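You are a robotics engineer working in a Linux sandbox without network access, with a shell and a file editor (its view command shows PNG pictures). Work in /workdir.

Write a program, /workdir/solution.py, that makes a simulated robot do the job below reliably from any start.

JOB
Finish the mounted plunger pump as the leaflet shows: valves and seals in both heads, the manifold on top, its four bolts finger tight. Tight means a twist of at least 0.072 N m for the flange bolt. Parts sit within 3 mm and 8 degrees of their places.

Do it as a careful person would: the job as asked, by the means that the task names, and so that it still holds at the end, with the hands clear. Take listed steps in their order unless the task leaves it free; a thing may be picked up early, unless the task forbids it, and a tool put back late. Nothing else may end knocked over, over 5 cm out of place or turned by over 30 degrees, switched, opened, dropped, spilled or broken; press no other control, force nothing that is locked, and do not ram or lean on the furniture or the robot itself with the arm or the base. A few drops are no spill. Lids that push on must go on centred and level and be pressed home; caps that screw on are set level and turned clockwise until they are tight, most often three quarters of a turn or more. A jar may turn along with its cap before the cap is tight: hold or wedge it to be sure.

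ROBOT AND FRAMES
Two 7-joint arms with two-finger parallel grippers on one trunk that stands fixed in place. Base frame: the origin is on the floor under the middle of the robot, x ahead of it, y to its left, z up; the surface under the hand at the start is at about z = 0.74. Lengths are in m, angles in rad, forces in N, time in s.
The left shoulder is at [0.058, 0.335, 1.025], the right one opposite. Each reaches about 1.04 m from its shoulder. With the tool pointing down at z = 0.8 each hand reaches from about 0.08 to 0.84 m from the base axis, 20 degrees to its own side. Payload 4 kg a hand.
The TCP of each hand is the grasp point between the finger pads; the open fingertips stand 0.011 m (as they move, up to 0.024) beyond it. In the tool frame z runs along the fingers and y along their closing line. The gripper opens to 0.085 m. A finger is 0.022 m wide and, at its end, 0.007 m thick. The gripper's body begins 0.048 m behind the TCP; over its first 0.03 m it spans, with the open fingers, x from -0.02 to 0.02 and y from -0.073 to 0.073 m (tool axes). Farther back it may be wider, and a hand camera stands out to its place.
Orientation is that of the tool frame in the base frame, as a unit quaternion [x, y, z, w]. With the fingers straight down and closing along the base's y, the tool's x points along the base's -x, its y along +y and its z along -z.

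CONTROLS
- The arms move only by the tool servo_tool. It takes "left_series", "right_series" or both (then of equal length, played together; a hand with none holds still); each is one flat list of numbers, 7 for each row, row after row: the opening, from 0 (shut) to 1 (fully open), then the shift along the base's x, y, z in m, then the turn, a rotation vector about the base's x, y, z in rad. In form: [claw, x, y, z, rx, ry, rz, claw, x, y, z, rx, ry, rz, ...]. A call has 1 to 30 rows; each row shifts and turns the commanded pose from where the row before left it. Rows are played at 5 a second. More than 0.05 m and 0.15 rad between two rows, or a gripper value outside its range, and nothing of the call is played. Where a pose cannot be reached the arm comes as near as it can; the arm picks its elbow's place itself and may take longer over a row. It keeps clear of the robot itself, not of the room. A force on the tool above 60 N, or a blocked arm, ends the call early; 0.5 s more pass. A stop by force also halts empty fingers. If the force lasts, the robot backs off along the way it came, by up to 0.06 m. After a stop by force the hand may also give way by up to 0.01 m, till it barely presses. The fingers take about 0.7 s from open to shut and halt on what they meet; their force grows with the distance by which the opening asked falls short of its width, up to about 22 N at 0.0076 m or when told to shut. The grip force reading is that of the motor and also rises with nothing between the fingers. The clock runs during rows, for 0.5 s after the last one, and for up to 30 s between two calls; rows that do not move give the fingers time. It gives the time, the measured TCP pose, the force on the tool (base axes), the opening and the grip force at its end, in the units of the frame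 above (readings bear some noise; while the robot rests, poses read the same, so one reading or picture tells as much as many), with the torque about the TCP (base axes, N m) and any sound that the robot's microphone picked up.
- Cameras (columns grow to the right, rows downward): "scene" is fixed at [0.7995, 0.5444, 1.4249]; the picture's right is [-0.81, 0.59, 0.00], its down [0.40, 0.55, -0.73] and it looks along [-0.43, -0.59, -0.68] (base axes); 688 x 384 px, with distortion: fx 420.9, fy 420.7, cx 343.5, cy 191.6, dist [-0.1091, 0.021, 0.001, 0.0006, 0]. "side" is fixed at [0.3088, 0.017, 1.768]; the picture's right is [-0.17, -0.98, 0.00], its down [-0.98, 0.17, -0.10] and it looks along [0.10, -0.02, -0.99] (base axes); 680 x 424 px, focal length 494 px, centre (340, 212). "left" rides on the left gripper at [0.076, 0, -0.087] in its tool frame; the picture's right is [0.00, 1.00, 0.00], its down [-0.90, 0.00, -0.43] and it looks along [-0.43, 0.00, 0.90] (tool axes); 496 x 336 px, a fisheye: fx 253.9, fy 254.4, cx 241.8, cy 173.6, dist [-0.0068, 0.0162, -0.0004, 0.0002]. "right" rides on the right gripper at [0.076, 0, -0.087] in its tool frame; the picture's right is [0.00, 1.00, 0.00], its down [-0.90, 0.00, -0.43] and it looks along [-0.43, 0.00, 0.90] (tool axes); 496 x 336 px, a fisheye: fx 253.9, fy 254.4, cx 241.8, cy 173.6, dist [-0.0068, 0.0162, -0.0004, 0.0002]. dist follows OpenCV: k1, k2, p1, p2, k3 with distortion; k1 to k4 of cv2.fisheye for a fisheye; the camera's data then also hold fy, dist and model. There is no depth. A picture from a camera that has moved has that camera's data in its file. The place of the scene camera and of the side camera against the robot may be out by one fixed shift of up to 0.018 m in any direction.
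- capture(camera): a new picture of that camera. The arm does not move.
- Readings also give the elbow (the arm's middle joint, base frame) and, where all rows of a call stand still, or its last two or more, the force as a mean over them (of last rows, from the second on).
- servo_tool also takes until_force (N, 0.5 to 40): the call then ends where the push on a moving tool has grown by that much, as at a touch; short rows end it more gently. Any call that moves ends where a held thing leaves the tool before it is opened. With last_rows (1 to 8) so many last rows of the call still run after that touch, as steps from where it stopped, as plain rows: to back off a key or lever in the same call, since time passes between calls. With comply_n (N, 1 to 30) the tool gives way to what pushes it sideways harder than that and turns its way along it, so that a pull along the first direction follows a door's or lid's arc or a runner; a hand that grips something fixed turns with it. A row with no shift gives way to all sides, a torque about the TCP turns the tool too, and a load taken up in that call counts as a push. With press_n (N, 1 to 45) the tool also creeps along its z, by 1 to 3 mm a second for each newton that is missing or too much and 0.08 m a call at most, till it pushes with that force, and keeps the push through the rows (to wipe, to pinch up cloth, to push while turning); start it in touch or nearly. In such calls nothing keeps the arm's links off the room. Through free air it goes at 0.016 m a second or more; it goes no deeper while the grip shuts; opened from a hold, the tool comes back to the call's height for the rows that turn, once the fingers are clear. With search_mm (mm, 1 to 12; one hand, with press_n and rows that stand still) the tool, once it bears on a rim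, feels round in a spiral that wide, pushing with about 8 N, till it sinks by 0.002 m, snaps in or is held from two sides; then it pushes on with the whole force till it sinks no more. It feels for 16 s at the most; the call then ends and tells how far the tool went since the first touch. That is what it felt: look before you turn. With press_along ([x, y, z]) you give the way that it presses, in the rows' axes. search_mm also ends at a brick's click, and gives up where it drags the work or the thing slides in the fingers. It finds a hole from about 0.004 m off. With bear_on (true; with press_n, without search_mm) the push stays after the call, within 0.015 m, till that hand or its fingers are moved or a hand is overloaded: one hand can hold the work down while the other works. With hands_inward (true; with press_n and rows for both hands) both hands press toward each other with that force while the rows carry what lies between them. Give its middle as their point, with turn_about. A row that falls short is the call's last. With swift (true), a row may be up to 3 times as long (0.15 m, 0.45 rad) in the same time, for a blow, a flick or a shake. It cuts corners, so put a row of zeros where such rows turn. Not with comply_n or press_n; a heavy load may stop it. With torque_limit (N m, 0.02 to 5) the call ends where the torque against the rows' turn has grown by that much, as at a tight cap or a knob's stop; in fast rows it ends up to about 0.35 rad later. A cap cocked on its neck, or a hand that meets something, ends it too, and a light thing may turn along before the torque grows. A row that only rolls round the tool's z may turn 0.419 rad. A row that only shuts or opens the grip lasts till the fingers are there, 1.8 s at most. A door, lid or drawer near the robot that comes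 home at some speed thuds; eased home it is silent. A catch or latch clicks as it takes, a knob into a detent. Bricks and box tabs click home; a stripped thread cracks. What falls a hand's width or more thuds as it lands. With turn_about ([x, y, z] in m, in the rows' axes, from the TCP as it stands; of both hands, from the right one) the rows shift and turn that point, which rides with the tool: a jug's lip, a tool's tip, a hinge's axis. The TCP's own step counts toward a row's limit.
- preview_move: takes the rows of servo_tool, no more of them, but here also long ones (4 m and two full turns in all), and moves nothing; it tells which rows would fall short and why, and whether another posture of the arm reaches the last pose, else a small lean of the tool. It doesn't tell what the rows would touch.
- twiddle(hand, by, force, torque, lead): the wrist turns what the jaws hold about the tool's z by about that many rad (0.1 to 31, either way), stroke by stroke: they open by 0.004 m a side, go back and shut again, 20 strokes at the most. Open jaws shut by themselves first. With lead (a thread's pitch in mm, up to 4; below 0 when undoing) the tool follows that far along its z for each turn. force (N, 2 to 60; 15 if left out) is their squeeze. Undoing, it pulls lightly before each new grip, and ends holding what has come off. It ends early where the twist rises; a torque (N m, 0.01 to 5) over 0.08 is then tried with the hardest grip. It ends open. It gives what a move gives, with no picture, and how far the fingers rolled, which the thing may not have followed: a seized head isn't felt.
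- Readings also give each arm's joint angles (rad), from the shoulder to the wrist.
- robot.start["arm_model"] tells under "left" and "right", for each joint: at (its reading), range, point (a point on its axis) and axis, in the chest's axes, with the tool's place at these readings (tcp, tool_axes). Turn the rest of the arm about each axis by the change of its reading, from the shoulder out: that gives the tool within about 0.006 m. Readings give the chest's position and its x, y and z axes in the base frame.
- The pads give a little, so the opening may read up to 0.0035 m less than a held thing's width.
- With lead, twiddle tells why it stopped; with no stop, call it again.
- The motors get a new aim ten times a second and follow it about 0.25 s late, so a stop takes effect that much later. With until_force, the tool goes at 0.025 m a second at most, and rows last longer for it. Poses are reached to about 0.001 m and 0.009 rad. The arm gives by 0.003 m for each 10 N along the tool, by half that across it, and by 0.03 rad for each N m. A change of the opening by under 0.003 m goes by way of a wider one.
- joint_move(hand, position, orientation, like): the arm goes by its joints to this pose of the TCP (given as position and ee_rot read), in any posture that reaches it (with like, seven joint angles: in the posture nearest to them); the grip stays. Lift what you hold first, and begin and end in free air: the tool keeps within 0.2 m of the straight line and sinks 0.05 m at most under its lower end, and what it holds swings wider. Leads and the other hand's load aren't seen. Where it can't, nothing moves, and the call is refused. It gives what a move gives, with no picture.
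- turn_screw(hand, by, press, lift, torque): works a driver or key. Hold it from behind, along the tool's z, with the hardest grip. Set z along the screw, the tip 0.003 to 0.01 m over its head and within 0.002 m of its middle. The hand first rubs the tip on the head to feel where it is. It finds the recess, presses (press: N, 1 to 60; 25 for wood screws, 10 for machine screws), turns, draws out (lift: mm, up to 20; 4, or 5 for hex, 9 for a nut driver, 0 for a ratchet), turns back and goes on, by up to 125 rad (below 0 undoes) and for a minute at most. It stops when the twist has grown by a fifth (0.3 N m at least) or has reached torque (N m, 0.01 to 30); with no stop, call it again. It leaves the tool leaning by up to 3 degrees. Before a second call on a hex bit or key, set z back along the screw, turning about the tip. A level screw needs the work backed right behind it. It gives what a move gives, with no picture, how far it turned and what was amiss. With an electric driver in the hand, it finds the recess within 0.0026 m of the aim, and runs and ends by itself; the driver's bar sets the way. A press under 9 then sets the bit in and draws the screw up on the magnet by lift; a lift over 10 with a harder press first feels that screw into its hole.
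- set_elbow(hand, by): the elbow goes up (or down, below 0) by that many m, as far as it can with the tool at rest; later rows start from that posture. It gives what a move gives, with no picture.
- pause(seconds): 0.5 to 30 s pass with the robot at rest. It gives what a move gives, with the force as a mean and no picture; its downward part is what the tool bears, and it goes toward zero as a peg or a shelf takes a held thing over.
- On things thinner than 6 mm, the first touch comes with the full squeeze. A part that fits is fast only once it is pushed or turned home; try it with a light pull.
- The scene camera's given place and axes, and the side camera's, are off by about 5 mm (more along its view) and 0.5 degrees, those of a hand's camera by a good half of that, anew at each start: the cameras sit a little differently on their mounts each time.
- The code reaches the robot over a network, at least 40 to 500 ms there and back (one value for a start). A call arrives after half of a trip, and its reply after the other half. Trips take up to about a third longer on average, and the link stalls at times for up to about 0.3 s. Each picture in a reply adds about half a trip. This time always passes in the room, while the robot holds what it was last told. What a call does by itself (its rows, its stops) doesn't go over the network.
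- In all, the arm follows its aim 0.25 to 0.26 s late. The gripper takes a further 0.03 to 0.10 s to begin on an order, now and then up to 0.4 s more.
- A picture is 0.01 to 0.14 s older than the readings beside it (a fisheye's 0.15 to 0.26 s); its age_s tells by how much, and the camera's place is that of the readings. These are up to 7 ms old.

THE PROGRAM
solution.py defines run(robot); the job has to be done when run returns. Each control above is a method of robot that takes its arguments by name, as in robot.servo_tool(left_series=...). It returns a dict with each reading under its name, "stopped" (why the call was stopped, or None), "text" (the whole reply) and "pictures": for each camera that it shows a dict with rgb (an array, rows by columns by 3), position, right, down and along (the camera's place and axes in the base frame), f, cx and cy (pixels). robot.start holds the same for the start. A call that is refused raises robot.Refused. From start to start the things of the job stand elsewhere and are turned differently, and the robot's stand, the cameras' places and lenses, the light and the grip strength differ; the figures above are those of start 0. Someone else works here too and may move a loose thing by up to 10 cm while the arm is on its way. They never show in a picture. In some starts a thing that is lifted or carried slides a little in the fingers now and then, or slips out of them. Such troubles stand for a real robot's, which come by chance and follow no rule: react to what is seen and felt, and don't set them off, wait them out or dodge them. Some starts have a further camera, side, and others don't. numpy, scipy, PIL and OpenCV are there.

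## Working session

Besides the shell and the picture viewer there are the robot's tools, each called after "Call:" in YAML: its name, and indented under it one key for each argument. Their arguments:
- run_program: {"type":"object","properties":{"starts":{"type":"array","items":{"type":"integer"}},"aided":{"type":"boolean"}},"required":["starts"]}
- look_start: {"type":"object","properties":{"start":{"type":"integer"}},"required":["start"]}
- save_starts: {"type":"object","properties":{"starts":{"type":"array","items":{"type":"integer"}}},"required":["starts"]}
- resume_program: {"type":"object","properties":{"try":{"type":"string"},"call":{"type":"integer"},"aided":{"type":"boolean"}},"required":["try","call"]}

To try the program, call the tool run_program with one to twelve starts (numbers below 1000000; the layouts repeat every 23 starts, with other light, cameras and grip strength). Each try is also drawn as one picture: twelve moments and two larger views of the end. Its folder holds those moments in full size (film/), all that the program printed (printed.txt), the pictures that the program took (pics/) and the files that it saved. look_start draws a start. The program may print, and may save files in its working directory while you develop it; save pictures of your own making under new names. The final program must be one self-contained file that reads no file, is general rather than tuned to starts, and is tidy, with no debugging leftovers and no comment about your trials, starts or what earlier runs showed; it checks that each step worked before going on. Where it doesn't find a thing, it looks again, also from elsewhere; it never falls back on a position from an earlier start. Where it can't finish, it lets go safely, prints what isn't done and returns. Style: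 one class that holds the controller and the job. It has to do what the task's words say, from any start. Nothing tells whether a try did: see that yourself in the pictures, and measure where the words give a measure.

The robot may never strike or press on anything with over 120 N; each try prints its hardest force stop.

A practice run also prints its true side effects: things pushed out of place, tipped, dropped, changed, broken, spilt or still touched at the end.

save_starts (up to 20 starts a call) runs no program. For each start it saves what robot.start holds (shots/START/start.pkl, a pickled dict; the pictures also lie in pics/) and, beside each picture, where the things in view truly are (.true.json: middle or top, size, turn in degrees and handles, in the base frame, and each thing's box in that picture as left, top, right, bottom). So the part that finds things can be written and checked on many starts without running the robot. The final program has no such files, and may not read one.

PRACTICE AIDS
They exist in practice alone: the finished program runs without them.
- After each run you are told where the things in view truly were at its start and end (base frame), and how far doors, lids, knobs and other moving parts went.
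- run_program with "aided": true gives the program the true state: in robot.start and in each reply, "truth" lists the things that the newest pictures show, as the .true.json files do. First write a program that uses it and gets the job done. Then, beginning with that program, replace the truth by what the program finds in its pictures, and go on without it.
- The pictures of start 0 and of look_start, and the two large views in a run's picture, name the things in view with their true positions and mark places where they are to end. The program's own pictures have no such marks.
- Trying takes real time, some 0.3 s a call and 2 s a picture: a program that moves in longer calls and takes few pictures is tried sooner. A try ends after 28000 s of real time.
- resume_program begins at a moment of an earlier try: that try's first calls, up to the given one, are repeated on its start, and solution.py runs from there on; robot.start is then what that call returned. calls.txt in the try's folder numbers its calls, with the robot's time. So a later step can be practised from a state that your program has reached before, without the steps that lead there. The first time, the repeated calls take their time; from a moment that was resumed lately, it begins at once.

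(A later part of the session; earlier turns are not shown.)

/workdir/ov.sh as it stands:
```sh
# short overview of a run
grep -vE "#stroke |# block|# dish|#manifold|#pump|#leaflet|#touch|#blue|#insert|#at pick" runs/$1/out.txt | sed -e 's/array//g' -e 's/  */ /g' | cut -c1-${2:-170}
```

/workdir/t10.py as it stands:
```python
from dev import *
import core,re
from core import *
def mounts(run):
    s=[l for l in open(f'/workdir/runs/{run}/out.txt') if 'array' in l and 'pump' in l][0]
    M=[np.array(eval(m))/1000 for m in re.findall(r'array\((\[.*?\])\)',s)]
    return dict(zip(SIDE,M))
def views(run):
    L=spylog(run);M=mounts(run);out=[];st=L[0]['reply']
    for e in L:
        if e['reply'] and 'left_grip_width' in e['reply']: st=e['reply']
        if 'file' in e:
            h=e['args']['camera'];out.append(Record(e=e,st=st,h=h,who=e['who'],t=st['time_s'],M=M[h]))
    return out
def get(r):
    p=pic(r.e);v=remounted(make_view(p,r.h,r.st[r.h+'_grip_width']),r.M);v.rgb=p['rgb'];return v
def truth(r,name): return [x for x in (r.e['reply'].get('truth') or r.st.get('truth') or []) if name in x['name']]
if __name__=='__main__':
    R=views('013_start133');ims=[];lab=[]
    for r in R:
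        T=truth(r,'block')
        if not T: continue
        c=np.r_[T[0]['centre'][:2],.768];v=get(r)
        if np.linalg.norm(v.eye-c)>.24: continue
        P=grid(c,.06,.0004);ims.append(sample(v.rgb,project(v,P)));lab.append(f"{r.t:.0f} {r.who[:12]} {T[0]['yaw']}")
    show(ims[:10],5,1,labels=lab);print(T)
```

```bash
cd /workdir && for r in $(ls runs | grep '^018'); do echo "== $r"; sh ov.sh $r 150 | head -40; done
```

```text
== 018_start299
[ 93.1] #parts blue [0.551 0.251] 0.89 blue [0.306 0.045] 0.74 white [0.609 0.135] 0.94 white [0.354 0.091] 0.92 seal [0.471 0.29 ] 0.80 seal [0.475 0
[ 125.5] #located blue (([ 0.3058, 0.0455, 0.7597, -0. ]), ([-0.5, 0.6, -0.3]), 'blue')
[ 125.5] #plan blue 0.08 [ 0.306 0.046 0.75 -1.745 0. ] right t0.000 t1.571 o0.000 d0.010 o0.029 c0.000
[ 140.2] #drop blue 5 [ 0.306 0.046 0.87 -1.748 -0. ]
[ 143.0] Trouble: the blue suction valve slipped out of the fingers.
[ 178.9] #parts blue [0.551 0.251] 0.86 white [0.61 0.135] 0.93 white [0.354 0.092] 0.92 seal [0.471 0.29 ] 0.74 seal [0.475 0.335] 0.72 bolt [ 0.634 
[ 178.9] #parts blue [0.551 0.251] 0.86 fallen blue [0.351 0.062] 0.67 white [0.61 0.135] 0.93 white [0.354 0.092] 0.92 seal [0.471 0.29 ] 0.74 seal [
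[ 215.9] #located blue (([ 0.5517, 0.2515, 0.7603, -0. ]), ([0.6, 0.2, 0.3]), 'blue')
[ 215.9] #plan blue 0.08 [0.552 0.252 0.75 0.873 0. ] left t0.000 t1.571 o0.000 d0.010 o0.029 c0.000
[ 249.9] #located fallen blue (([0.3497, 0.0618, 0.7548, 0.4363]), ([-1., 0., 0.]), 'fallen blue')
[ 284.0] #located fallen blue (([0.3497, 0.0618, 0.7548, 0.4363]), ([0., 0., 0.]), 'fallen blue')
[ 284.0] Trouble: the fallen blue suction valve cannot be reached.
[ 324.3] #parts white [0.61 0.135] 0.92 white [0.354 0.092] 0.92 seal [0.471 0.29 ] 0.75 seal [0.475 0.335] 0.71 bolt [ 0.655 -0.04 ] 0.73 bolt [ 0.63
[ 324.3] #parts fallen blue [0.351 0.062] 0.66 white [0.61 0.135] 0.92 white [0.354 0.092] 0.92 seal [0.471 0.29 ] 0.75 seal [0.475 0.335] 0.71 bolt [
[ 359.8] #located fallen blue (([0.3497, 0.0618, 0.7548, 0.4363]), ([-1., 0., 0.]), 'fallen blue')
[ 391.9] #located fallen blue (([0.3497, 0.0618, 0.7548, 0.4363]), ([0., 0., 0.]), 'fallen blue')
[ 391.9] Trouble: the fallen blue suction valve cannot be reached.
[ 432.3] #parts white [0.61 0.135] 0.94 white [0.354 0.092] 0.91 seal [0.471 0.29 ] 0.78 seal [0.475 0.335] 0.74 bolt [ 0.655 -0.041] 0.72 bolt [ 0.52
[ 432.3] #parts fallen blue [0.351 0.061] 0.68 white [0.61 0.135] 0.94 white [0.354 0.092] 0.91 seal [0.471 0.29 ] 0.78 seal [0.475 0.335] 0.74 bolt [
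[ 467.8] #located fallen blue (([0.3497, 0.0616, 0.7548, 0.4363]), ([-1., 1., 0.]), 'fallen blue')
[ 502.6] #located fallen blue (([0.3497, 0.0616, 0.7548, 0.4363]), ([0., 0., 0.]), 'fallen blue')
[ 502.6] Trouble: the fallen blue suction valve cannot be reached.
[ 543.6] #parts white [0.61 0.135] 0.93 white [0.354 0.092] 0.92 seal [0.475 0.335] 0.75 seal [0.471 0.29 ] 0.74 bolt [ 0.635 -0.094] 0.74 bolt [ 0.65
[ 543.6] #parts fallen blue [0.351 0.062] 0.67 white [0.61 0.135] 0.93 white [0.354 0.092] 0.92 seal [0.475 0.335] 0.75 seal [0.471 0.29 ] 0.74 bolt [
[ 579.1] #located fallen blue (([0.3497, 0.0618, 0.7548, 0.4363]), ([-1., 0., 0.]), 'fallen blue')
[ 613.5] #located fallen blue (([0.3497, 0.0618, 0.7548, 0.4363]), ([0., 0., 0.]), 'fallen blue')
[ 613.5] Trouble: the fallen blue suction valve cannot be reached.
[ 654.4] #parts white [0.61 0.135] 0.93 white [0.354 0.092] 0.92 seal [0.471 0.29 ] 0.77 seal [0.475 0.335] 0.76 bolt [ 0.527 -0.221] 0.72 bolt [ 0.65
[ 654.4] #parts fallen blue [0.351 0.062] 0.67 white [0.61 0.135] 0.93 white [0.354 0.092] 0.92 seal [0.471 0.29 ] 0.77 seal [0.475 0.335] 0.76 bolt [
[ 689.8] #located fallen blue (([0.3497, 0.0618, 0.7548, 0.4363]), ([-1., 0., 0.]), 'fallen blue')
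[ 719.7] #located fallen blue (([0.3497, 0.0618, 0.7548, 0.4363]), ([0., 0., 0.]), 'fallen blue')
[ 719.7] Trouble: the fallen blue suction valve cannot be reached.
[ 760.4] #parts white [0.61 0.135] 0.93 white [0.354 0.092] 0.92 seal [0.471 0.29 ] 0.76 seal [0.475 0.335] 0.73 bolt [ 0.655 -0.04 ] 0.75 bolt [ 0.52
[ 760.4] #parts fallen blue [0.351 0.062] 0.67 white [0.61 0.135] 0.93 white [0.354 0.092] 0.92 seal [0.471 0.29 ] 0.76 seal [0.475 0.335] 0.73 bolt [
[ 795.9] #located fallen blue (([0.3497, 0.0618, 0.7548, 0.4363]), ([-1., 0., 0.]), 'fallen blue')
[ 827.6] #located fallen blue (([0.3497, 0.0618, 0.7548, 0.4363]), ([0., 0., 0.]), 'fallen blue')
[ 827.6] Trouble: the fallen blue suction valve cannot be reached.
[ 827.6] Not finished (too many attempts at one step). Still to fit: blue suction valve, white delivery valve, white delivery valve, port seal, port s
== 018_start300
[ 83.9] #parts blue [0.408 0.046] 0.82 blue [0.771 0.234] 0.80 white [ 0.561 -0.064] 0.89 white [0.785 0.333] 0.77 seal [0.593 0.306] 0.72 seal [0.581
[ 116.9] #located blue (([ 0.4084, 0.0459, 0.7599, -0. ]), ([ 0.6, -0.1, -0.1]), 'blue')
[ 116.9] #plan blue 0.08 [ 0.408 0.046 0.75 -1.745 0. ] right t0.000 t1.571 o0.000 d0.010 o0.029 c0.000
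[ 153.4] #located blue (([ 0.772 , 0.2358, 0.76 , -0. ]), ([ 0.6, 1.3, -0. ]), 'blue')
[ 153.4] #plan blue 0.8 [0.772 0.236 0.75 0.524 0.14 ] left t0.140 t1.571 o0.000 d0.010 o0.029 c0.698
[ 187.7] #located white (([ 0.787 , 0.3346, 0.7592, -0. ]), ([2.4, 1.7, 0.2]), 'white')
[ 187.7] #plan white 1.5 [ 0.787 0.335 0.75 2.967 -0.262] left t-0.262 t1.571 o0.000 d0.009 o0.031 c1.309
[ 223.5] #search [-1.1 0.9 -0.8 -4.1 -4.4] 
[ 243.6] #located white (([ 0.5631, -0.0637, 0.7594, -0. ]), ([1.7, 0.6, 0.4]), 'white')
[ 243.6] #room inf 7.6 ['manifold', 'bolt'] True
[ 278.6] #located manifold (([ 0.4888, 0.0154, 0.7639, -0.0108]), ([ 1.8, 1.1, -0.1]), 'manifold')
[ 278.6] #plan manifold 5.62 [ 0.488 -0.031 0.75 -1.582 -0.384] right t-0.384 t-1.571 o0.046 d0.014 o0.029 c2.400
[ 286.3] Trouble: the manifold has been moved.
[ 319.7] #parts white [ 0.561 -0.064] 0.89 seal [0.591 0.306] 0.74 seal [0.581 0.351] 0.71 bolt [ 0.554 -0.188] 0.72 bolt [ 0.417 -0.06 ] 0.69 bolt [ 
[ 344.6] #located white (([ 0.5631, -0.0631, 0.7598, -0. ]), ([1.7, 1.2, 0.8]), 'white')
[ 344.6] #room inf 7.8 ['manifold', 'bolt', 'bolt'] True
[ 381.3] #located manifold (([ 0.4891, 0.0153, 0.7639, -0.0122]), ([ 2.1, 1. , -0.1]), 'manifold')
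[ 381.3] #plan manifold 5.62 [ 0.489 -0.031 0.75 -1.583 -0.384] right t-0.384 t-1.571 o0.046 d0.014 o0.029 c2.400
[ 389.4] Trouble: the manifold has been moved.
[ 420.0] #parts white [ 0.561 -0.064] 0.88 seal [0.591 0.306] 0.75 seal [0.581 0.351] 0.74 bolt [ 0.554 -0.188] 0.72 bolt [ 0.611 -0.182] 0.70 bolt [ 
[ 445.2] #located white (([ 0.5631, -0.0632, 0.7597, 0. ]), ([1.7, 1.2, 0.7]), 'white')
[ 445.2] #room inf 7.8 ['manifold', 'bolt', 'bolt'] True
[ 482.0] #located manifold (([ 0.489 , 0.0153, 0.7639, -0.012 ]), ([ 1.9, 1. , -0.1]), 'manifold')
[ 482.0] #plan manifold 5.62 [ 0.488 -0.031 0.75 -1.583 -0.384] right t-0.384 t-1.571 o0.046 d0.014 o0.029 c2.400
[ 490.9] Trouble: the manifold has been moved.
[ 523.0] #parts white [ 0.561 -0.064] 0.88 seal [0.581 0.351] 0.74 seal [0.593 0.306] 0.73 bolt [ 0.554 -0.188] 0.70 bolt [ 0.612 -0.182] 0.70 bolt [ 
[ 547.5] #located white (([ 0.5634, -0.0632, 0.7596, 0. ]), ([2. , 1.1, 0.6]), 'white')
[ 547.5] #room inf 7.8 ['manifold', 'bolt', 'bolt'] True
[ 584.3] #located manifold (([ 0.4891, 0.0152, 0.7639, -0.0123]), ([ 2.1, 1. , -0.1]), 'manifold')
[ 584.3] #plan manifold 5.62 [ 0.489 -0.031 0.75 -1.583 -0.384] right t-0.384 t-1.571 o0.046 d0.014 o0.029 c2.400
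[ 592.9] Trouble: the manifold has been moved.
[ 622.3] #parts white [ 0.561 -0.064] 0.88 seal [0.591 0.306] 0.74 seal [0.581 0.351] 0.73 bolt [ 0.554 -0.188] 0.71 bolt [ 0.612 -0.182] 0.70 bolt [ 
[ 646.5] #located white (([ 0.5632, -0.0637, 0.7596, -0. ]), ([1.8, 0.6, 0.6]), 'white')
[ 646.5] #room inf 7.7 ['manifold', 'bolt'] True
[ 682.1] #located manifold (([ 0.4891, 0.0153, 0.7639, -0.011 ]), ([ 2.1, 1.1, -0.1]), 'manifold')
[ 682.1] #plan manifold 5.62 [ 0.489 -0.031 0.75 -1.582 -0.384] right t-0.384 t-1.571 o0.046 d0.014 o0.029 c2.400
[ 689.7] Trouble: the manifold has been moved.
[ 720.5] #parts white [ 0.561 -0.064] 0.88 seal [0.591 0.306] 0.74 seal [0.579 0.351] 0.73 bolt [ 0.554 -0.188] 0.70 bolt [ 0.417 -0.06 ] 0.68 bolt [ 
[ 744.5] #located white (([ 0.5629, -0.0633, 0.7597, -0. ]), ([1.5, 1. , 0.7]), 'white')
[ 744.5] #room inf 7.8 ['manifold', 'bolt', 'bolt'] True
== 018_start304
[ 74.5] #parts blue [0.415 0.164] 0.85 blue [0.408 0.129] 0.84 white [0.514 0.171] 0.95 white [0.547 0.229] 0.93 seal [0.485 0.266] 0.69 seal [0.485 0
[ 108.8] #located blue (([ 0.4081, 0.13 , 0.7597, -0. ]), ([ 0. , 1. , -0.3]), 'blue')
[ 108.8] #plan blue 0.21 [ 0.408 0.13 0.75 -2.182 0. ] right t0.000 t1.571 o0.000 d0.010 o0.029 c0.000
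[ 122.3] #drop blue 4 [ 0.409 0.13 0.841 -2.181 0.003]
[ 124.8] Trouble: the blue suction valve slipped out of the fingers.
[ 155.2] #parts blue [0.415 0.164] 0.83 white [0.514 0.171] 0.93 white [0.547 0.229] 0.90 seal [0.485 0.266] 0.63 seal [0.485 0.311] 0.61 bolt [ 0.307
[ 155.2] #parts blue [0.415 0.164] 0.83 white [0.514 0.171] 0.93 white [0.547 0.229] 0.90 seal [0.485 0.266] 0.63 seal [0.485 0.311] 0.61 bolt [ 0.307
[ 198.3] #parts blue [0.415 0.164] 0.83 white [0.514 0.171] 0.92 white [0.547 0.229] 0.90 seal [0.485 0.266] 0.61 seal [0.485 0.311] 0.59 bolt [ 0.574
[ 198.3] #parts blue [0.415 0.164] 0.83 white [0.514 0.171] 0.92 white [0.547 0.229] 0.90 seal [0.485 0.266] 0.61 seal [0.485 0.311] 0.59 bolt [ 0.574
[ 250.6] #parts blue [0.415 0.164] 0.86 white [0.514 0.171] 0.92 white [0.547 0.229] 0.90 seal [0.485 0.266] 0.63 seal [0.485 0.311] 0.61 bolt [ 0.575
[ 250.6] #parts blue [0.415 0.164] 0.86 fallen blue [0.406 0.147] 0.58 white [0.514 0.171] 0.92 white [0.547 0.229] 0.90 seal [0.485 0.266] 0.63 seal 
[ 284.2] #located blue (([ 0.4156, 0.1643, 0.7604, -0. ]), ([0.3, 0.6, 0.4]), 'blue')
[ 284.2] #plan blue 0.39 [0.416 0.164 0.75 1.134 0. ] left t0.000 t1.571 o0.000 d0.010 o0.029 c0.000
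[ 313.1] #located fallen blue (([0.4057, 0.147 , 0.7548, 4.7997]), ([0., 0., 0.]), 'fallen blue')
[ 339.7] #located fallen blue (([0.4047, 0.147 , 0.7548, 4.7997]), ([-1., 0., 0.]), 'fallen blue')
[ 339.7] #plan fallen_blue 4.61 [0.405 0.142 0.751 4.8 0.663] left t0.663 t0.000 o0.005 d0.004 o0.029 c4.366
[ 347.7] Trouble: the fallen blue suction valve has been moved.
[ 382.0] #parts white [0.514 0.171] 0.92 white [0.547 0.229] 0.89 seal [0.485 0.266] 0.60 seal [0.485 0.311] 0.60 bolt [ 0.308 -0.424] 0.75 bolt [ 0.5
[ 382.0] #parts fallen blue [0.406 0.146] 0.50 white [0.514 0.171] 0.92 white [0.547 0.229] 0.89 seal [0.485 0.266] 0.60 seal [0.485 0.311] 0.60 bolt 
[ 416.4] #located fallen blue (([0.4057, 0.1468, 0.7548, 4.7997]), ([0., 1., 0.]), 'fallen blue')
[ 445.3] #located fallen blue (([0.4057, 0.1478, 0.7548, 4.7997]), ([0., 1., 0.]), 'fallen blue')
[ 445.3] #plan fallen_blue 4.61 [0.406 0.143 0.751 4.8 0.663] left t0.663 t0.000 o0.005 d0.004 o0.029 c4.366
[ 452.7] Trouble: the fallen blue suction valve has been moved.
[ 483.8] #parts white [0.547 0.229] 0.91 white [0.514 0.171] 0.91 seal [0.485 0.266] 0.61 seal [0.485 0.311] 0.60 bolt [ 0.308 -0.424] 0.73 bolt [ 0.5
[ 483.8] #parts fallen blue [0.406 0.147] 0.54 white [0.547 0.229] 0.91 white [0.514 0.171] 0.91 seal [0.485 0.266] 0.61 seal [0.485 0.311] 0.60 bolt 
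[ 518.0] #located fallen blue (([0.4057, 0.147 , 0.7548, 4.7997]), ([0., 0., 0.]), 'fallen blue')
[ 544.6] #located fallen blue (([0.4047, 0.147 , 0.7548, 4.7997]), ([-1., 0., 0.]), 'fallen blue')
[ 544.6] #plan fallen_blue 4.61 [0.405 0.142 0.751 4.8 0.663] left t0.663 t0.000 o0.005 d0.004 o0.029 c4.366
[ 551.8] Trouble: the fallen blue suction valve has been moved.
[ 583.4] #parts white [0.514 0.171] 0.92 white [0.547 0.229] 0.92 seal [0.485 0.266] 0.64 seal [0.485 0.311] 0.62 bolt [ 0.308 -0.424] 0.72 bolt [ 0.5
[ 583.4] #parts fallen blue [0.404 0.147] 0.51 white [0.514 0.171] 0.92 white [0.547 0.229] 0.92 seal [0.485 0.266] 0.64 seal [0.485 0.311] 0.62 bolt 
[ 617.6] #located fallen blue (([0.4055, 0.147 , 0.7548, 4.7997]), ([1., 0., 0.]), 'fallen blue')
[ 643.0] #located fallen blue (([0.4055, 0.147 , 0.7548, 4.7997]), ([0., 0., 0.]), 'fallen blue')
[ 643.0] #plan fallen_blue 4.65 [0.406 0.142 0.751 4.8 0.663] left t0.663 t0.000 o0.005 d0.004 o0.029 c4.366
[ 650.1] Trouble: the fallen blue suction valve has been moved.
[ 683.5] #parts white [0.512 0.171] 0.92 white [0.546 0.229] 0.92 seal [0.485 0.266] 0.63 seal [0.485 0.311] 0.63 bolt [ 0.308 -0.424] 0.76 bolt [ 0.5
[ 683.5] #parts fallen blue [0.406 0.147] 0.50 white [0.512 0.171] 0.92 white [0.546 0.229] 0.92 seal [0.485 0.266] 0.63 seal [0.485 0.311] 0.63 bolt 
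[ 717.7] #located fallen blue (([0.4047, 0.147 , 0.7548, 4.7997]), ([-1., 0., 0.]), 'fallen blue')
[ 745.4] #located fallen blue (([0.4047, 0.147 , 0.7548, 4.7997]), ([0., 0., 0.]), 'fallen blue')
[ 745.4] #plan fallen_blue 4.65 [0.405 0.142 0.751 4.8 0.663] left t0.663 t0.000 o0.005 d0.004 o0.029 c4.366
== 018_start306
[ 91.1] #parts blue [0.584 0.151] 0.85 blue [0.544 0.402] 0.79 white [0.522 0.095] 0.93 white [0.514 0.149] 0.92 seal [0.595 0.269] 0.73 seal [0.598 0
[ 128.9] #located blue (([ 0.545 , 0.4042, 0.7602, -0. ]), ([0.6, 2.2, 0.2]), 'blue')
[ 128.9] #plan blue 0.91 [ 0.545 0.404 0.75 1.745 -0.14 ] left t-0.140 t1.571 o0.000 d0.010 o0.029 c0.698
[ 143.9] #drop blue 4 [ 0.545 0.404 0.841 1.741 -0.142]
[ 148.2] Trouble: the blue suction valve slipped out of the fingers.
[ 187.4] #parts blue [0.584 0.151] 0.82 white [0.52 0.095] 0.92 white [0.513 0.149] 0.91 seal [0.595 0.269] 0.67 seal [0.598 0.314] 0.67 bolt [ 0.525 
[ 187.4] #parts blue [0.584 0.151] 0.82 white [0.52 0.095] 0.92 white [0.513 0.149] 0.91 seal [0.595 0.269] 0.67 seal [0.598 0.314] 0.67 bolt [ 0.525 
[ 234.1] #parts blue [0.584 0.152] 0.80 white [0.52 0.095] 0.92 white [0.513 0.149] 0.90 seal [0.595 0.269] 0.62 seal [0.598 0.316] 0.62 bolt [ 0.525 
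[ 234.1] #parts blue [0.584 0.152] 0.80 white [0.52 0.095] 0.92 white [0.513 0.149] 0.90 seal [0.595 0.269] 0.62 seal [0.598 0.316] 0.62 bolt [ 0.525 
[ 293.9] #parts blue [0.584 0.152] 0.85 white [0.52 0.096] 0.94 white [0.514 0.149] 0.93 seal [0.595 0.269] 0.71 seal [0.598 0.314] 0.66 bolt [ 0.523 
[ 293.9] #parts blue [0.584 0.152] 0.85 white [0.52 0.096] 0.94 white [0.514 0.149] 0.93 seal [0.595 0.269] 0.71 seal [0.598 0.314] 0.66 bolt [ 0.523 
[ 351.1] #located blue (([ 0.5843, 0.1522, 0.7597, -0. ]), ([ 0.2, -0.2, -0.3]), 'blue')
[ 351.1] #plan blue 2.46 [ 0.584 0.152 0.75 2.705 -0.262] left t-0.262 t1.571 o0.000 d0.010 o0.029 c1.309
[ 401.1] Trouble: no blue suction valve is to be seen.
[ 439.4] #parts white [0.52 0.096] 0.92 white [0.513 0.149] 0.92 seal [0.595 0.269] 0.68 seal [0.598 0.314] 0.67 bolt [ 0.524 -0.116] 0.74 bolt [ 0.47
[ 439.4] #parts white [0.52 0.096] 0.92 white [0.513 0.149] 0.92 seal [0.595 0.269] 0.68 seal [0.598 0.314] 0.67 bolt [ 0.524 -0.116] 0.74 bolt [ 0.47
[ 485.8] #parts white [0.52 0.096] 0.92 white [0.513 0.149] 0.91 seal [0.595 0.269] 0.63 seal [0.598 0.316] 0.63 bolt [ 0.524 -0.116] 0.74 bolt [ 0.47
[ 485.8] #parts white [0.52 0.096] 0.92 white [0.513 0.149] 0.91 seal [0.595 0.269] 0.63 seal [0.598 0.316] 0.63 bolt [ 0.524 -0.116] 0.74 bolt [ 0.47
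[ 545.3] #parts white [0.52 0.096] 0.95 white [0.514 0.149] 0.93 seal [0.595 0.269] 0.71 seal [0.598 0.314] 0.67 bolt [ 0.523 -0.169] 0.75 bolt [ 0.47
[ 545.3] #parts white [0.52 0.096] 0.95 white [0.514 0.149] 0.93 seal [0.595 0.269] 0.71 seal [0.598 0.314] 0.67 bolt [ 0.523 -0.169] 0.75 bolt [ 0.47
< truncated lines 143-180 >
...#plan fallen_blue 7.05 [ 0.546 0.323 0.749 0.524 -0.524] left t-0.524 t0.000 o0.005 d0.006 o0.023 c3.918
[ 368.8] #located fallen blue (([0.6015, 0.4104, 0.7548, 1.0472]), ([0., 1., 0.]), 'fallen blue')
[ 368.8] #plan fallen_blue 4.48 [0.604 0.415 0.751 1.047 0.663] left t0.663 t0.000 o0.005 d0.004 o0.029 c4.366
[ 374.5] Trouble: the fallen blue suction valve has been moved.
[ 406.0] #parts blue [0.598 0.408] 0.54 white [0.334 0.324] 0.89 white [0.394 0.492] 0.85 seal [0.484 0.317] 0.76 seal [0.484 0.362] 0.74 bolt [ 0.526
[ 426.1] #located blue (([0.6019, 0.41 , 0.7548, 1.0472]), ([ 4. , 2. , -5.2]), 'fallen blue')
[ 443.7] #located fallen blue (([0.6019, 0.41 , 0.7548, 1.0472]), ([0., 0., 0.]), 'fallen blue')
[ 443.7] #plan fallen_blue 4.48 [0.604 0.414 0.751 1.047 0.663] left t0.663 t0.000 o0.005 d0.004 o0.029 c4.366
[ 449.5] Trouble: the fallen blue suction valve has been moved.
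[ 478.8] #parts blue [0.599 0.408] 0.52 white [0.335 0.324] 0.90 white [0.394 0.491] 0.86 seal [0.484 0.317] 0.76 seal [0.484 0.362] 0.75 bolt [ 0.525
[ 498.9] #located blue (([0.6011, 0.411 , 0.7548, 1.0472]), ([ 2. , 3. , -5.2]), 'fallen blue')
[ 516.6] #located fallen blue (([0.6021, 0.41 , 0.7548, 1.0472]), ([ 1., -1., 0.]), 'fallen blue')
[ 516.6] #plan fallen_blue 4.48 [0.605 0.414 0.751 1.047 0.663] left t0.663 t0.000 o0.005 d0.004 o0.029 c4.366
[ 522.7] Trouble: the fallen blue suction valve has been moved.
[ 552.3] #parts blue [0.598 0.408] 0.55 white [0.335 0.324] 0.90 white [0.394 0.491] 0.86 seal [0.484 0.317] 0.74 seal [0.484 0.362] 0.74 bolt [ 0.526
[ 572.8] #located blue (([0.6019, 0.41 , 0.7548, 1.0472]), ([ 4. , 2. , -5.2]), 'fallen blue')
[ 592.6] #located fallen blue (([0.6019, 0.41 , 0.7548, 1.0472]), ([0., 0., 0.]), 'fallen blue')
[ 592.6] #plan fallen_blue 4.48 [0.604 0.414 0.751 1.047 0.663] left t0.663 t0.000 o0.005 d0.004 o0.029 c4.366
[ 598.7] Trouble: the fallen blue suction valve has been moved.
[ 628.5] #parts blue [0.598 0.408] 0.55 white [0.334 0.325] 0.89 white [0.394 0.491] 0.85 seal [0.484 0.317] 0.77 seal [0.484 0.362] 0.76 bolt [ 0.526
[ 650.7] #located blue (([0.6019, 0.411 , 0.7548, 1.0472]), ([ 4. , 3. , -5.2]), 'fallen blue')
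[ 666.9] #located fallen blue (([0.6019, 0.41 , 0.7548, 1.0472]), ([ 0., -1., 0.]), 'fallen blue')
[ 666.9] #plan fallen_blue 4.48 [0.604 0.414 0.751 1.047 0.663] left t0.663 t0.000 o0.005 d0.004 o0.029 c4.366
[ 672.5] Trouble: the fallen blue suction valve has been moved.
== 018_start312
[ 76.8] #parts blue [0.46 0.119] 0.84 blue [0.412 0.119] 0.79 white [0.519 0.139] 0.94 white [0.645 0.199] 0.87 seal [0.479 0.241] 0.63 seal [0.477 0.
[ 109.5] #located blue (([ 0.4119, 0.1192, 0.76 , -0. ]), ([ 0.1, 0.2, -0. ]), 'blue')
[ 109.5] #plan blue 0.08 [ 0.412 0.119 0.75 -1.745 0. ] right t0.000 t1.571 o0.000 d0.010 o0.029 c0.000
[ 122.4] #drop blue 3 [ 0.411 0.12 0.813 -1.751 0. ]
[ 125.1] Trouble: the blue suction valve slipped out of the fingers.
[ 152.9] #parts blue [0.46 0.119] 0.79 white [0.519 0.139] 0.91 white [0.645 0.199] 0.86 seal [0.479 0.243] 0.59 seal [0.477 0.288] 0.57 bolt [ 0.552 
[ 152.9] #parts blue [0.46 0.119] 0.79 fallen blue [0.369 0.195] 0.53 white [0.519 0.139] 0.91 white [0.645 0.199] 0.86 seal [0.479 0.243] 0.59 seal [
[ 190.4] #located blue (([ 0.4597, 0.1196, 0.7595, -0. ]), ([-0.1, 0.5, -0.5]), 'blue')
[ 190.4] #plan blue 0.08 [ 0.46 0.12 0.75 -0.873 0. ] right t0.000 t1.571 o0.000 d0.010 o0.029 c0.000
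[ 201.7] Trouble: the blue suction valve is not between the fingers.
[ 234.4] #parts blue [0.371 0.15 ] 0.86 white [0.519 0.139] 0.92 white [0.645 0.199] 0.88 seal [0.479 0.243] 0.56 seal [0.477 0.288] 0.56 bolt [ 0.349
[ 234.4] #parts blue [0.371 0.15 ] 0.86 fallen blue [0.369 0.195] 0.51 white [0.519 0.139] 0.92 white [0.645 0.199] 0.88 seal [0.479 0.243] 0.56 seal 
[ 270.0] #located blue (([0.3716, 0.1505, 0.7596, 0. ]), ([ 0.6, 0.3, -0.4]), 'blue')
[ 270.0] #plan blue 0.08 [ 0.372 0.151 0.75 -1.92 0. ] right t0.000 t1.571 o0.000 d0.010 o0.029 c0.000
[ 301.8] #located fallen blue (([0.3686, 0.1967, 0.7548, 5.5851]), ([0., 2., 0.]), 'fallen blue')
[ 334.1] #located fallen blue (([0.3696, 0.1957, 0.7548, 5.5851]), ([ 1., -1., 0.]), 'fallen blue')
[ 334.1] Trouble: the fallen blue suction valve cannot be reached.
[ 363.9] #parts white [0.519 0.139] 0.92 white [0.645 0.199] 0.86 seal [0.479 0.243] 0.58 seal [0.477 0.288] 0.57 bolt [ 0.589 -0.405] 0.73 bolt [ 0.3
[ 363.9] #parts fallen blue [0.369 0.195] 0.55 white [0.519 0.139] 0.92 white [0.645 0.199] 0.86 seal [0.479 0.243] 0.58 seal [0.477 0.288] 0.57 bolt 
[ 398.1] #located fallen blue (([0.3696, 0.1957, 0.7548, 5.5851]), ([1., 1., 0.]), 'fallen blue')
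[ 429.0] #located fallen blue (([0.3686, 0.1967, 0.7548, 5.5851]), ([-1., 1., 0.]), 'fallen blue')
[ 429.0] Trouble: the fallen blue suction valve cannot be reached.
[ 462.8] #parts white [0.519 0.139] 0.92 white [0.645 0.199] 0.88 seal [0.477 0.288] 0.59 seal [0.479 0.243] 0.59 bolt [ 0.588 -0.404] 0.72 bolt [ 0.4
[ 462.8] #parts fallen blue [0.369 0.195] 0.53 white [0.519 0.139] 0.92 white [0.645 0.199] 0.88 seal [0.477 0.288] 0.59 seal [0.479 0.243] 0.59 bolt 
[ 497.1] #located fallen blue (([0.3696, 0.1967, 0.7548, 5.5851]), ([1., 2., 0.]), 'fallen blue')
[ 525.1] #located fallen blue (([0.3686, 0.1967, 0.7548, 5.5851]), ([-1., 0., 0.]), 'fallen blue')
[ 525.1] Trouble: the fallen blue suction valve cannot be reached.
[ 558.9] #parts white [0.519 0.139] 0.92 white [0.645 0.199] 0.87 seal [0.477 0.288] 0.59 seal [0.479 0.243] 0.58 bolt [ 0.349 -0.27 ] 0.72 bolt [ 0.5
[ 558.9] #parts fallen blue [0.369 0.195] 0.53 white [0.519 0.139] 0.92 white [0.645 0.199] 0.87 seal [0.477 0.288] 0.59 seal [0.479 0.243] 0.58 bolt 
[ 593.1] #located fallen blue (([0.3696, 0.1957, 0.7548, 5.5851]), ([1., 1., 0.]), 'fallen blue')
[ 623.2] #located fallen blue (([0.3696, 0.1957, 0.7548, 5.5851]), ([0., 0., 0.]), 'fallen blue')
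[ 623.2] Trouble: the fallen blue suction valve cannot be reached.
[ 653.2] #parts white [0.519 0.139] 0.91 white [0.645 0.199] 0.86 seal [0.478 0.243] 0.59 seal [0.477 0.288] 0.59 bolt [ 0.552 -0.306] 0.72 bolt [ 0.5
[ 653.2] #parts fallen blue [0.369 0.195] 0.52 white [0.519 0.139] 0.91 white [0.645 0.199] 0.86 seal [0.478 0.243] 0.59 seal [0.477 0.288] 0.59 bolt 
[ 687.4] #located fallen blue (([0.3696, 0.1957, 0.7548, 5.5851]), ([1., 1., 0.]), 'fallen blue')
[ 715.6] #located fallen blue (([0.3707, 0.1955, 0.7601, 0. ]), ([ 1.1, -0.2, 5.3]), 'blue')
[ 715.6] #plan blue 1.47 [0.371 0.196 0.754 0.96 0. ] left t0.000 t1.571 o0.000 d0.006 o0.029 c1.200
[ 728.9] Trouble: the blue suction valve is not between the fingers.
[ 760.4] #parts white [0.519 0.139] 0.91 white [0.645 0.199] 0.87 seal [0.477 0.288] 0.59 seal [0.479 0.243] 0.55 bolt [ 0.349 -0.27 ] 0.74 bolt [ 0.5
[ 760.4] #parts fallen blue [0.367 0.195] 0.52 white [0.519 0.139] 0.91 white [0.645 0.199] 0.87 seal [0.477 0.288] 0.59 seal [0.479 0.243] 0.55 bolt 
== 018_start319
[ 90.9] #parts blue [0.398 0.356] 0.82 blue [0.487 0.243] 0.82 white [0.349 0.344] 0.92 white [0.419 0.24 ] 0.92 seal [0.555 0.345] 0.69 seal [0.557 0
[ 125.7] #located blue (([ 0.3994, 0.3568, 0.7599, -0. ]), ([ 1.3, 1.3, -0.1]), 'blue')
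[ 125.7] #plan blue 0.1 [0.399 0.357 0.75 1.658 0. ] left t0.000 t1.571 o0.000 d0.010 o0.029 c0.000
[ 138.5] #drop blue 3 [0.399 0.356 0.813 1.654 0.004]
[ 141.9] Trouble: the blue suction valve slipped out of the fingers.
[ 169.9] #parts blue [0.486 0.243] 0.81 blue [0.414 0.366] 0.55 white [0.349 0.344] 0.92 white [0.417 0.24 ] 0.92 seal [0.555 0.346] 0.51 seal [0.555 
[ 169.9] #parts blue [0.486 0.243] 0.81 fallen blue [0.415 0.369] 0.62 white [0.349 0.344] 0.92 white [0.417 0.24 ] 0.92 seal [0.555 0.346] 0.51 seal 
[ 212.5] #parts blue [0.486 0.244] 0.80 blue [0.414 0.369] 0.50 white [0.349 0.344] 0.93 white [0.417 0.24 ] 0.92 seal [0.555 0.346] 0.52 seal [0.555 
[ 212.5] #parts blue [0.486 0.244] 0.80 fallen blue [0.415 0.369] 0.65 white [0.349 0.344] 0.93 white [0.417 0.24 ] 0.92 seal [0.555 0.346] 0.52 seal 
[ 270.4] #parts blue [0.487 0.243] 0.83 white [0.417 0.24 ] 0.92 white [0.35 0.344] 0.92 seal [0.555 0.345] 0.61 seal [0.557 0.392] 0.54 bolt [ 0.42 -
[ 270.4] #parts blue [0.487 0.243] 0.83 fallen blue [0.415 0.369] 0.66 white [0.417 0.24 ] 0.92 white [0.35 0.344] 0.92 seal [0.555 0.345] 0.61 seal [
[ 304.0] #located blue (([ 0.4873, 0.2434, 0.7605, -0. ]), ([0.3, 0.7, 0.5]), 'blue')
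[ 304.0] #plan blue 0.09 [0.487 0.243 0.75 0.262 0. ] left t0.000 t1.571 o0.000 d0.010 o0.029 c0.000
[ 333.1] #located fallen blue (([0.416 , 0.3687, 0.7548, 3.7525]), ([1., 0., 0.]), 'fallen blue')
[ 363.2] #located fallen blue (([0.415 , 0.3687, 0.7548, 3.7525]), ([-1., 0., 0.]), 'fallen blue')
[ 363.2] #plan fallen_blue 4.19 [0.411 0.366 0.743 0.611 0. ] left t0.000 t3.142 o-0.005 d0.012 o0.023 c0.750
[ 406.6] #located fallen blue (([0.387 , 0.4897, 0.7548, 1.0472]), ([1., 1., 0.]), 'fallen blue')
[ 406.6] #plan fallen_blue 4.55 [0.389 0.494 0.749 1.047 0.663] left t0.663 t0.000 o0.005 d0.006 o0.029 c4.166
[ 417.7] Trouble: the fallen blue suction valve has been moved.
[ 446.9] #parts blue [0.385 0.485] 0.59 white [0.349 0.344] 0.93 white [0.417 0.24 ] 0.92 seal [0.555 0.345] 0.58 seal [0.555 0.39 ] 0.55 bolt [ 0.485
[ 466.3] #located blue (([0.387 , 0.4901, 0.7548, 1.0472]), ([ 2. , 5. , -5.2]), 'fallen blue')
[ 485.9] #located fallen blue (([0.387 , 0.4901, 0.7548, 1.0472]), ([0., 0., 0.]), 'fallen blue')
[ 485.9] #plan fallen_blue 4.54 [0.389 0.494 0.749 1.047 0.663] left t0.663 t0.000 o0.005 d0.006 o0.029 c4.166
[ 493.8] Trouble: the fallen blue suction valve has been moved.
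[ 524.0] #parts blue [0.385 0.485] 0.60 white [0.417 0.24 ] 0.93 white [0.35 0.344] 0.92 seal [0.555 0.346] 0.56 seal [0.555 0.392] 0.54 bolt [ 0.485 
[ 545.5] #located blue (([0.387 , 0.4901, 0.7548, 1.0472]), ([ 2. , 5. , -5.2]), 'fallen blue')
[ 565.1] #located fallen blue (([0.387 , 0.4901, 0.7548, 1.0472]), ([0., 0., 0.]), 'fallen blue')
[ 565.1] #plan fallen_blue 4.55 [0.389 0.494 0.749 1.047 0.663] left t0.663 t0.000 o0.005 d0.006 o0.029 c4.166
[ 572.3] Trouble: the fallen blue suction valve has been moved.
[ 598.7] #parts blue [0.385 0.485] 0.59 white [0.349 0.344] 0.93 white [0.417 0.24 ] 0.92 seal [0.555 0.345] 0.58 seal [0.555 0.39 ] 0.54 bolt [ 0.485
[ 618.1] #located blue (([0.387 , 0.4901, 0.7548, 1.0472]), ([ 2. , 5. , -5.2]), 'fallen blue')
[ 638.1] #located fallen blue (([0.387 , 0.4901, 0.7548, 1.0472]), ([0., 0., 0.]), 'fallen blue')
[ 638.1] #plan fallen_blue 4.55 [0.389 0.494 0.749 1.047 0.663] left t0.663 t0.000 o0.005 d0.006 o0.029 c4.166
[ 646.1] Trouble: the fallen blue suction valve has been moved.
[ 677.0] #parts blue [0.385 0.486] 0.54 white [0.349 0.345] 0.92 white [0.417 0.24 ] 0.91 seal [0.555 0.346] 0.56 seal [0.557 0.392] 0.54 bolt [ 0.419
[ 697.2] #located blue (([0.387 , 0.4903, 0.7548, 1.0472]), ([ 2. , 4. , -5.2]), 'fallen blue')
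[ 714.6] #located fallen blue (([0.387 , 0.4903, 0.7548, 1.0472]), ([0., 0., 0.]), 'fallen blue')
[ 714.6] #plan fallen_blue 4.55 [0.389 0.495 0.749 1.047 0.663] left t0.663 t0.000 o0.005 d0.006 o0.029 c4.166
[ 722.3] Trouble: the fallen blue suction valve has been moved.
[ 751.0] #parts blue [0.385 0.485] 0.63 white [0.349 0.344] 0.92 white [0.416 0.24 ] 0.92 seal [0.555 0.345] 0.54 seal [0.555 0.392] 0.51 bolt [ 0.485
== 018_start323
[ 76.8] #parts blue [0.408 0.047] 0.81 blue [0.772 0.237] 0.75 white [ 0.563 -0.063] 0.86 white [0.785 0.335] 0.78 seal [0.593 0.308] 0.72 seal [0.581
[ 109.2] #located blue (([ 0.4088, 0.0475, 0.7598, -0. ]), ([ 0.5, 0.1, -0.2]), 'blue')
[ 109.2] #plan blue 0.08 [ 0.409 0.047 0.75 -1.745 0. ] right t0.000 t1.571 o0.000 d0.010 o0.029 c0.000
[ 143.3] #located blue (([ 0.7729, 0.2368, 0.7599, -0. ]), ([ 0.9, -0.1, -0.1]), 'blue')
[ 143.3] #plan blue 0.82 [0.773 0.237 0.75 0.436 0.14 ] left t0.140 t1.571 o0.000 d0.010 o0.029 c0.698
[ 176.2] #located white (([ 0.7876, 0.3356, 0.7594, -0. ]), ([2.5, 0.2, 0.4]), 'white')
[ 176.2] #plan white 1.49 [ 0.788 0.336 0.75 2.967 -0.262] left t-0.262 t1.571 o0.000 d0.009 o0.031 c1.309
[ 212.7] #located white (([ 0.5632, -0.0619, 0.7584, -0. ]), ([ 0.1, 1.1, -0.6]), 'white')
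[ 212.7] #room inf inf [] False
[ 212.7] Trouble: the white delivery valve cannot be reached.
[ 250.6] #parts white [ 0.562 -0.063] 0.87 seal [0.592 0.308] 0.71 seal [0.58 0.352] 0.69 bolt [ 0.611 -0.181] 0.66 bolt [ 0.555 -0.187] 0.66 bolt [ 0
[ 275.9] #located white (([ 0.5634, -0.0623, 0.7592, -0. ]), ([1.5, 0.7, 0.2]), 'white')
[ 275.9] #room inf 7.8 ['manifold', 'bolt'] True
[ 312.2] #located manifold (([ 0.4888, 0.0168, 0.7639, -0.0099]), ([ 1.3, 1.2, -0.1]), 'manifold')
[ 312.2] #plan manifold 5.59 [ 0.488 -0.029 0.75 -1.581 -0.384] right t-0.384 t-1.571 o0.046 d0.014 o0.029 c2.400
[ 321.6] Trouble: the manifold has been moved.
[ 347.7] #parts white [ 0.562 -0.063] 0.86 seal [0.592 0.308] 0.67 seal [0.581 0.352] 0.65 bolt [ 0.611 -0.181] 0.64 bolt [ 0.555 -0.187] 0.64 bolt [ 
[ 372.8] #located white (([ 0.5632, -0.0623, 0.7595, -0. ]), ([1.3, 0.8, 0.5]), 'white')
[ 372.8] #room inf 7.8 ['manifold', 'bolt'] True
[ 409.2] #located manifold (([ 0.4892, 0.0167, 0.7639, -0.0109]), ([ 1.6, 1.1, -0.1]), 'manifold')
[ 409.2] #plan manifold 5.62 [ 0.489 -0.029 0.75 -1.582 -0.384] right t-0.384 t-1.571 o0.046 d0.014 o0.029 c2.400
[ 417.9] Trouble: the manifold has been moved.
[ 444.1] #parts white [ 0.562 -0.063] 0.87 seal [0.592 0.308] 0.72 seal [0.581 0.352] 0.69 bolt [ 0.555 -0.187] 0.67 bolt [ 0.612 -0.181] 0.67 bolt [ 
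[ 468.1] #located white (([ 0.5635, -0.0622, 0.7597, -0. ]), ([1.6, 0.8, 0.7]), 'white')
[ 468.1] #room inf 7.8 ['manifold', 'bolt'] True
[ 503.5] #located manifold (([ 0.4889, 0.0165, 0.7639, -0.0114]), ([ 1.4, 0.9, -0.1]), 'manifold')
[ 503.5] #plan manifold 5.62 [ 0.488 -0.03 0.75 -1.582 -0.384] right t-0.384 t-1.571 o0.046 d0.014 o0.029 c2.400
[ 512.3] Trouble: the manifold has been moved.
[ 540.8] #parts white [ 0.562 -0.063] 0.86 seal [0.592 0.308] 0.69 seal [0.58 0.352] 0.67 bolt [ 0.611 -0.181] 0.68 bolt [ 0.555 -0.187] 0.66 bolt [ 0
[ 565.3] #located white (([ 0.5629, -0.0623, 0.7594, -0. ]), ([1. , 0.8, 0.4]), 'white')
[ 565.3] #room inf 7.8 ['manifold', 'bolt'] True
[ 601.7] #located manifold (([ 0.4893, 0.0168, 0.7639, -0.0117]), ([ 1.7, 1.3, -0.1]), 'manifold')
[ 601.7] #plan manifold 5.62 [ 0.489 -0.029 0.75 -1.583 -0.384] right t-0.384 t-1.571 o0.046 d0.014 o0.029 c2.400
[ 610.7] Trouble: the manifold has been moved.
[ 638.4] #parts white [ 0.562 -0.063] 0.86 seal [0.581 0.352] 0.69 seal [0.593 0.308] 0.68 bolt [ 0.611 -0.181] 0.67 bolt [ 0.555 -0.187] 0.66 bolt [ 
[ 659.9] #located white (([ 0.5634, -0.0624, 0.7593, -0. ]), ([1.5, 0.7, 0.3]), 'white')
[ 659.9] #room inf 7.8 ['manifold', 'bolt'] True
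[ 695.2] #located manifold (([ 0.489 , 0.0165, 0.7639, -0.0106]), ([ 1.5, 1. , -0.1]), 'manifold')
[ 695.2] #plan manifold 5.62 [ 0.488 -0.029 0.75 -1.581 -0.384] right t-0.384 t-1.571 o0.046 d0.014 o0.029 c2.400
[ 702.4] Trouble: the manifold has been moved.
```

```bash
cd /workdir && grep -n "at pick\|Trouble\|#plan" runs/018_start308/out.txt | head -8; cat lv.py; cat t13.py | head -20; cat dev.py
```

```text
9:[  113.5] #plan blue 0.09 [0.562 0.335 0.75  2.618 0.   ] left t0.000 t1.571 o0.000 d0.010 o0.029 c0.000
10:[  122.9] #at pick [-1.5  0.6  1.8 -4.7  1.4] 0.0148
12:[  130.1] Trouble: the blue suction valve slipped out of the fingers.
19:[  198.2] #plan blue 0.42 [ 0.369  0.086  0.75  -0.     0.   ] left t0.000 t1.571 o0.000 d0.010 o0.029 c0.000
20:[  206.8] #at pick [-2.7 -0.4 -1.4 -2.  -0. ] 0.0287
21:[  208.6] Trouble: the blue suction valve is not between the fingers.
28:[  275.3] #plan blue 0.45 [ 0.369  0.086  0.75  -0.087  0.   ] left t0.000 t1.571 o0.000 d0.010 o0.029 c0.000
29:[  285.3] #at pick [-1.1 -0.5 -0.   3.2 -2.2] 0.0145
import sys,dev,numpy as np
from scipy.spatial.transform import Rotation
np.set_printoptions(precision=1,suppress=True,linewidth=250)
def tip(r,h):
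    A=Rotation.from_quat(r[h+'_ee_rot']).as_matrix();return np.array(r[h+'_position'])+.024*A[:,2],np.degrees([np.arctan2(-A[0,1],A[1,1]),np.arctan2(-A[2,0],-A[2,2])])
def view(run,t0,t1,name=None):
    L=dev.spylog(run);t=0;last=None
    for e in L:
        r=e['reply'] or {};t=r.get('time_s',t);a=e['args']
        h=a.get('camera') or a.get('hand') or ('left' if 'left_series' in a else 'right')
        if 'time_s' in r: last=r
        if not t0<=t<=t1: continue
        p,o=tip(last,h);s=f"{e['n']} {t:.1f} {e.get('who','')[:26]} {h[0]}"
        if e['name']!='capture':
            s+=f" n{len(a.get(h+'_series',[]))//7} {p*1000} {o} w{r[h+'_grip_width']*1000:.1f} g{r[h+'_grasp_force']:.0f} F{np.array(r[h+'_wrist_force'])} T{np.array(r[h+'_wrist_torque'])*100} {(r['stopped'] or '')[8:62]}"
            s+=''.join(' |'+l for l in r['text'].split('\n') if 'sound' in l or 'heard' in l)
        T=[x for x in r.get('truth') or [] if (name in x['name'] if name else x['size'][0]<.03)]
        if T:
            x=min(T,key=lambda x:np.linalg.norm(np.array(x['centre'])-p));s+=f" || {x['name'][:5]} {(np.array(x['centre'])*1000).round().astype(int)} y{x['yaw']:.0f} t{x['tilt']}"
        print(s)
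if __name__=='__main__': view(sys.argv[1],float(sys.argv[2]),float(sys.argv[3]),*sys.argv[4:])
from t10 import *
import time,sys
from scipy.optimize import least_squares
np.set_printoptions(precision=1,suppress=True,linewidth=200)
def raw(r): return make_view(pic(r.e),r.h,r.st[r.h+'_grip_width'])
def first(run):
    s=[l for l in open(f'runs/{run}/out.txt') if '#pump' in l][0]
    return np.array([float(x) for x in s.split('[')[2].split(']')[0].split()])
if __name__=='__main__':
  for run in ('016_start267','015_start245'):
    R=views(run);V=[raw(r) for r in R[:22]];p0=first(run)
    for dz in (-.008,-.004,0,.004,.008):
        m=np.array([0,0,dz,0,0,0]);t=time.time()
        p,M,_=calibrate(V[:12],p0,dict(left=m,right=m),(5,4,3,2,1.5))
        p,M,f=calibrate(V,p,M,(8,6,4,3,2,1.5))
        print(dz,p*1000,M['left']*1000,M['right']*1000,[int(x.mean()*100) for x in f[12:]],round(time.time()-t,1))
import json,glob,numpy as np,cv2,os
from PIL import Image
from scipy.spatial.transform import Rotation as Rot
class V:
    def __init__(s,d,rgb=None):
        s.rgb=d['rgb'] if rgb is None else rgb
        s.p=np.array(d['position'],float)
        R=np.array([d['right'],d['down'],d['along']],float).T
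        u,_,vt=np.linalg.svd(R); s.R=u@vt
        s.f=np.array([d['f'],d.get('fy',d['f'])]); s.c=np.array([d['cx'],d['cy']])
        s.k=np.array(d.get('dist',[0]*5),float); s.model=d.get('model','pin')
    def proj(s,P):
        q=(np.asarray(P,float)-s.p)@s.R
        if s.model=='fisheye':
            r=np.hypot(q[...,0],q[...,1])+1e-12; t=np.arctan2(r,q[...,2]); t2=t*t;k=s.k
            td=t*(1+t2*(k[0]+t2*(k[1]+t2*(k[2]+t2*k[3]))))
            return q[...,:2]*(td/r)[...,None]*s.f+s.c
        x=q[...,0]/q[...,2];y=q[...,1]/q[...,2];r2=x*x+y*y;k=s.k
        g=1+r2*(k[0]+r2*(k[1]+r2*k[4]))
        return np.stack([x*g+2*k[2]*x*y+k[3]*(r2+2*x*x),y*g+k[2]*(r2+2*y*y)+2*k[3]*x*y],-1)*s.f+s.c
    def ray(s,uv):
        m=(np.asarray(uv,float)-s.c)/s.f
        td=np.linalg.norm(m,axis=-1)+1e-12;t=td.copy();k=s.k
        for _ in range(8):
            t2=t*t;t=td/(1+t2*(k[0]+t2*(k[1]+t2*(k[2]+t2*k[3]))))
        q=np.concatenate([m*(np.sin(t)/td)[...,None],np.cos(t)[...,None]],-1)
        return q@s.R.T
    def hit(s,uv,z):
        d=s.ray(uv); return s.p+d*((z-s.p[2])/d[...,2])[...,None]
    def ortho(s,c,half,res,z=None,yaw=0,interp=cv2.INTER_CUBIC):
        # picture: rows along +x, columns along +y
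        half=np.broadcast_to(half,2)
        a=np.arange(-half[0],half[0]+1e-9,res);b=np.arange(-half[1],half[1]+1e-9,res)
        A,B=np.meshgrid(a,b,indexing='ij');cs,sn=np.cos(yaw),np.sin(yaw)
        P=np.stack([c[0]+cs*A-sn*B,c[1]+sn*A+cs*B,np.full_like(A,c[2] if z is None else z)],-1)
        uv=s.proj(P).astype(np.float32)
        return cv2.remap(s.rgb,uv[...,0],uv[...,1],interp)
def load(f):
    f=f.replace('.png','').replace('.json','')
    v=V(json.load(open(f+'.json')),np.array(Image.open(f+'.png').convert('RGB')));v.name=f;return v
def tri(vs,uvs):
    A=np.zeros((3,3));b=np.zeros(3)
    for v,uv in zip(vs,uvs):
        d=v.ray(uv);M=np.eye(3)-np.outer(d,d);A+=M;b+=M@v.p
    P=np.linalg.solve(A,b);return P,[np.round(v.proj(P)-uv,1) for v,uv in zip(vs,uvs)]
def show(ims,cols,sc=1,out='/tmp/a.png',labels=None):
    ims=[cv2.resize(np.ascontiguousarray(i if i.ndim==3 else np.dstack([i]*3)).astype(np.uint8),None,fx=sc,fy=sc,interpolation=cv2.INTER_CUBIC if sc>1 else cv2.INTER_AREA) for i in ims]
    w=max(i.shape[1] for i in ims)+2;h=max(i.shape[0] for i in ims)+2
    m=np.zeros((h*((len(ims)+cols-1)//cols),w*min(cols,len(ims)),3),np.uint8)
    for k,i in enumerate(ims):
        if labels: cv2.putText(i,str(labels[k]),(3,13),0,0.45,(0,255,255),1)
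        m[h*(k//cols):h*(k//cols)+i.shape[0],w*(k%cols):w*(k%cols)+i.shape[1]]=i
    Image.fromarray(m).save(out)
import pickle
def loadlog(run):
    L=pickle.load(open(glob.glob(f'runs/{run}*/log.pkl')[0],'rb'));out=[]
    for e in L:
        v=V(e['pic']);v.name=e['name'];v.cam=e['cam'];v.st=e['st'];v.d=e['pic'];out.append(v)
    return out
def ll(run):
    out=[]
    for e in pickle.load(open(f'runs/{run}/log.pkl','rb')):
        v=V(e['pic']);v.name=e['name'];v.cam=e['cam'];v.st=e['st'];v.d=e['pic'];out.append(v)
    return out
def spylog(run):
    d=glob.glob(f'/workdir/runs/{run}')[0];L=pickle.load(open(d+'/log.pkl','rb'))
    if os.path.isdir(d+'/pics') and not os.path.isdir(d+'/img'): os.rename(d+'/pics',d+'/img')
    files=sorted((f for f in glob.glob(d+'/img/*.png') if not os.path.basename(f).startswith('000')),key=lambda f:int(os.path.basename(f).split('_')[0]))
    caps=[e for e in L if e['name']=='capture' and e['reply']]
    for e,f in zip(caps,files):
        e['file']=f;assert e['args']['camera'] in f
    return L
def pic(e):
    p=dict(e['reply']['pictures'][e['args']['camera']]);p['rgb']=np.array(Image.open(e['file']).convert('RGB'));return p
def caps(run): return [e for e in spylog(run) if 'file' in e]
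```

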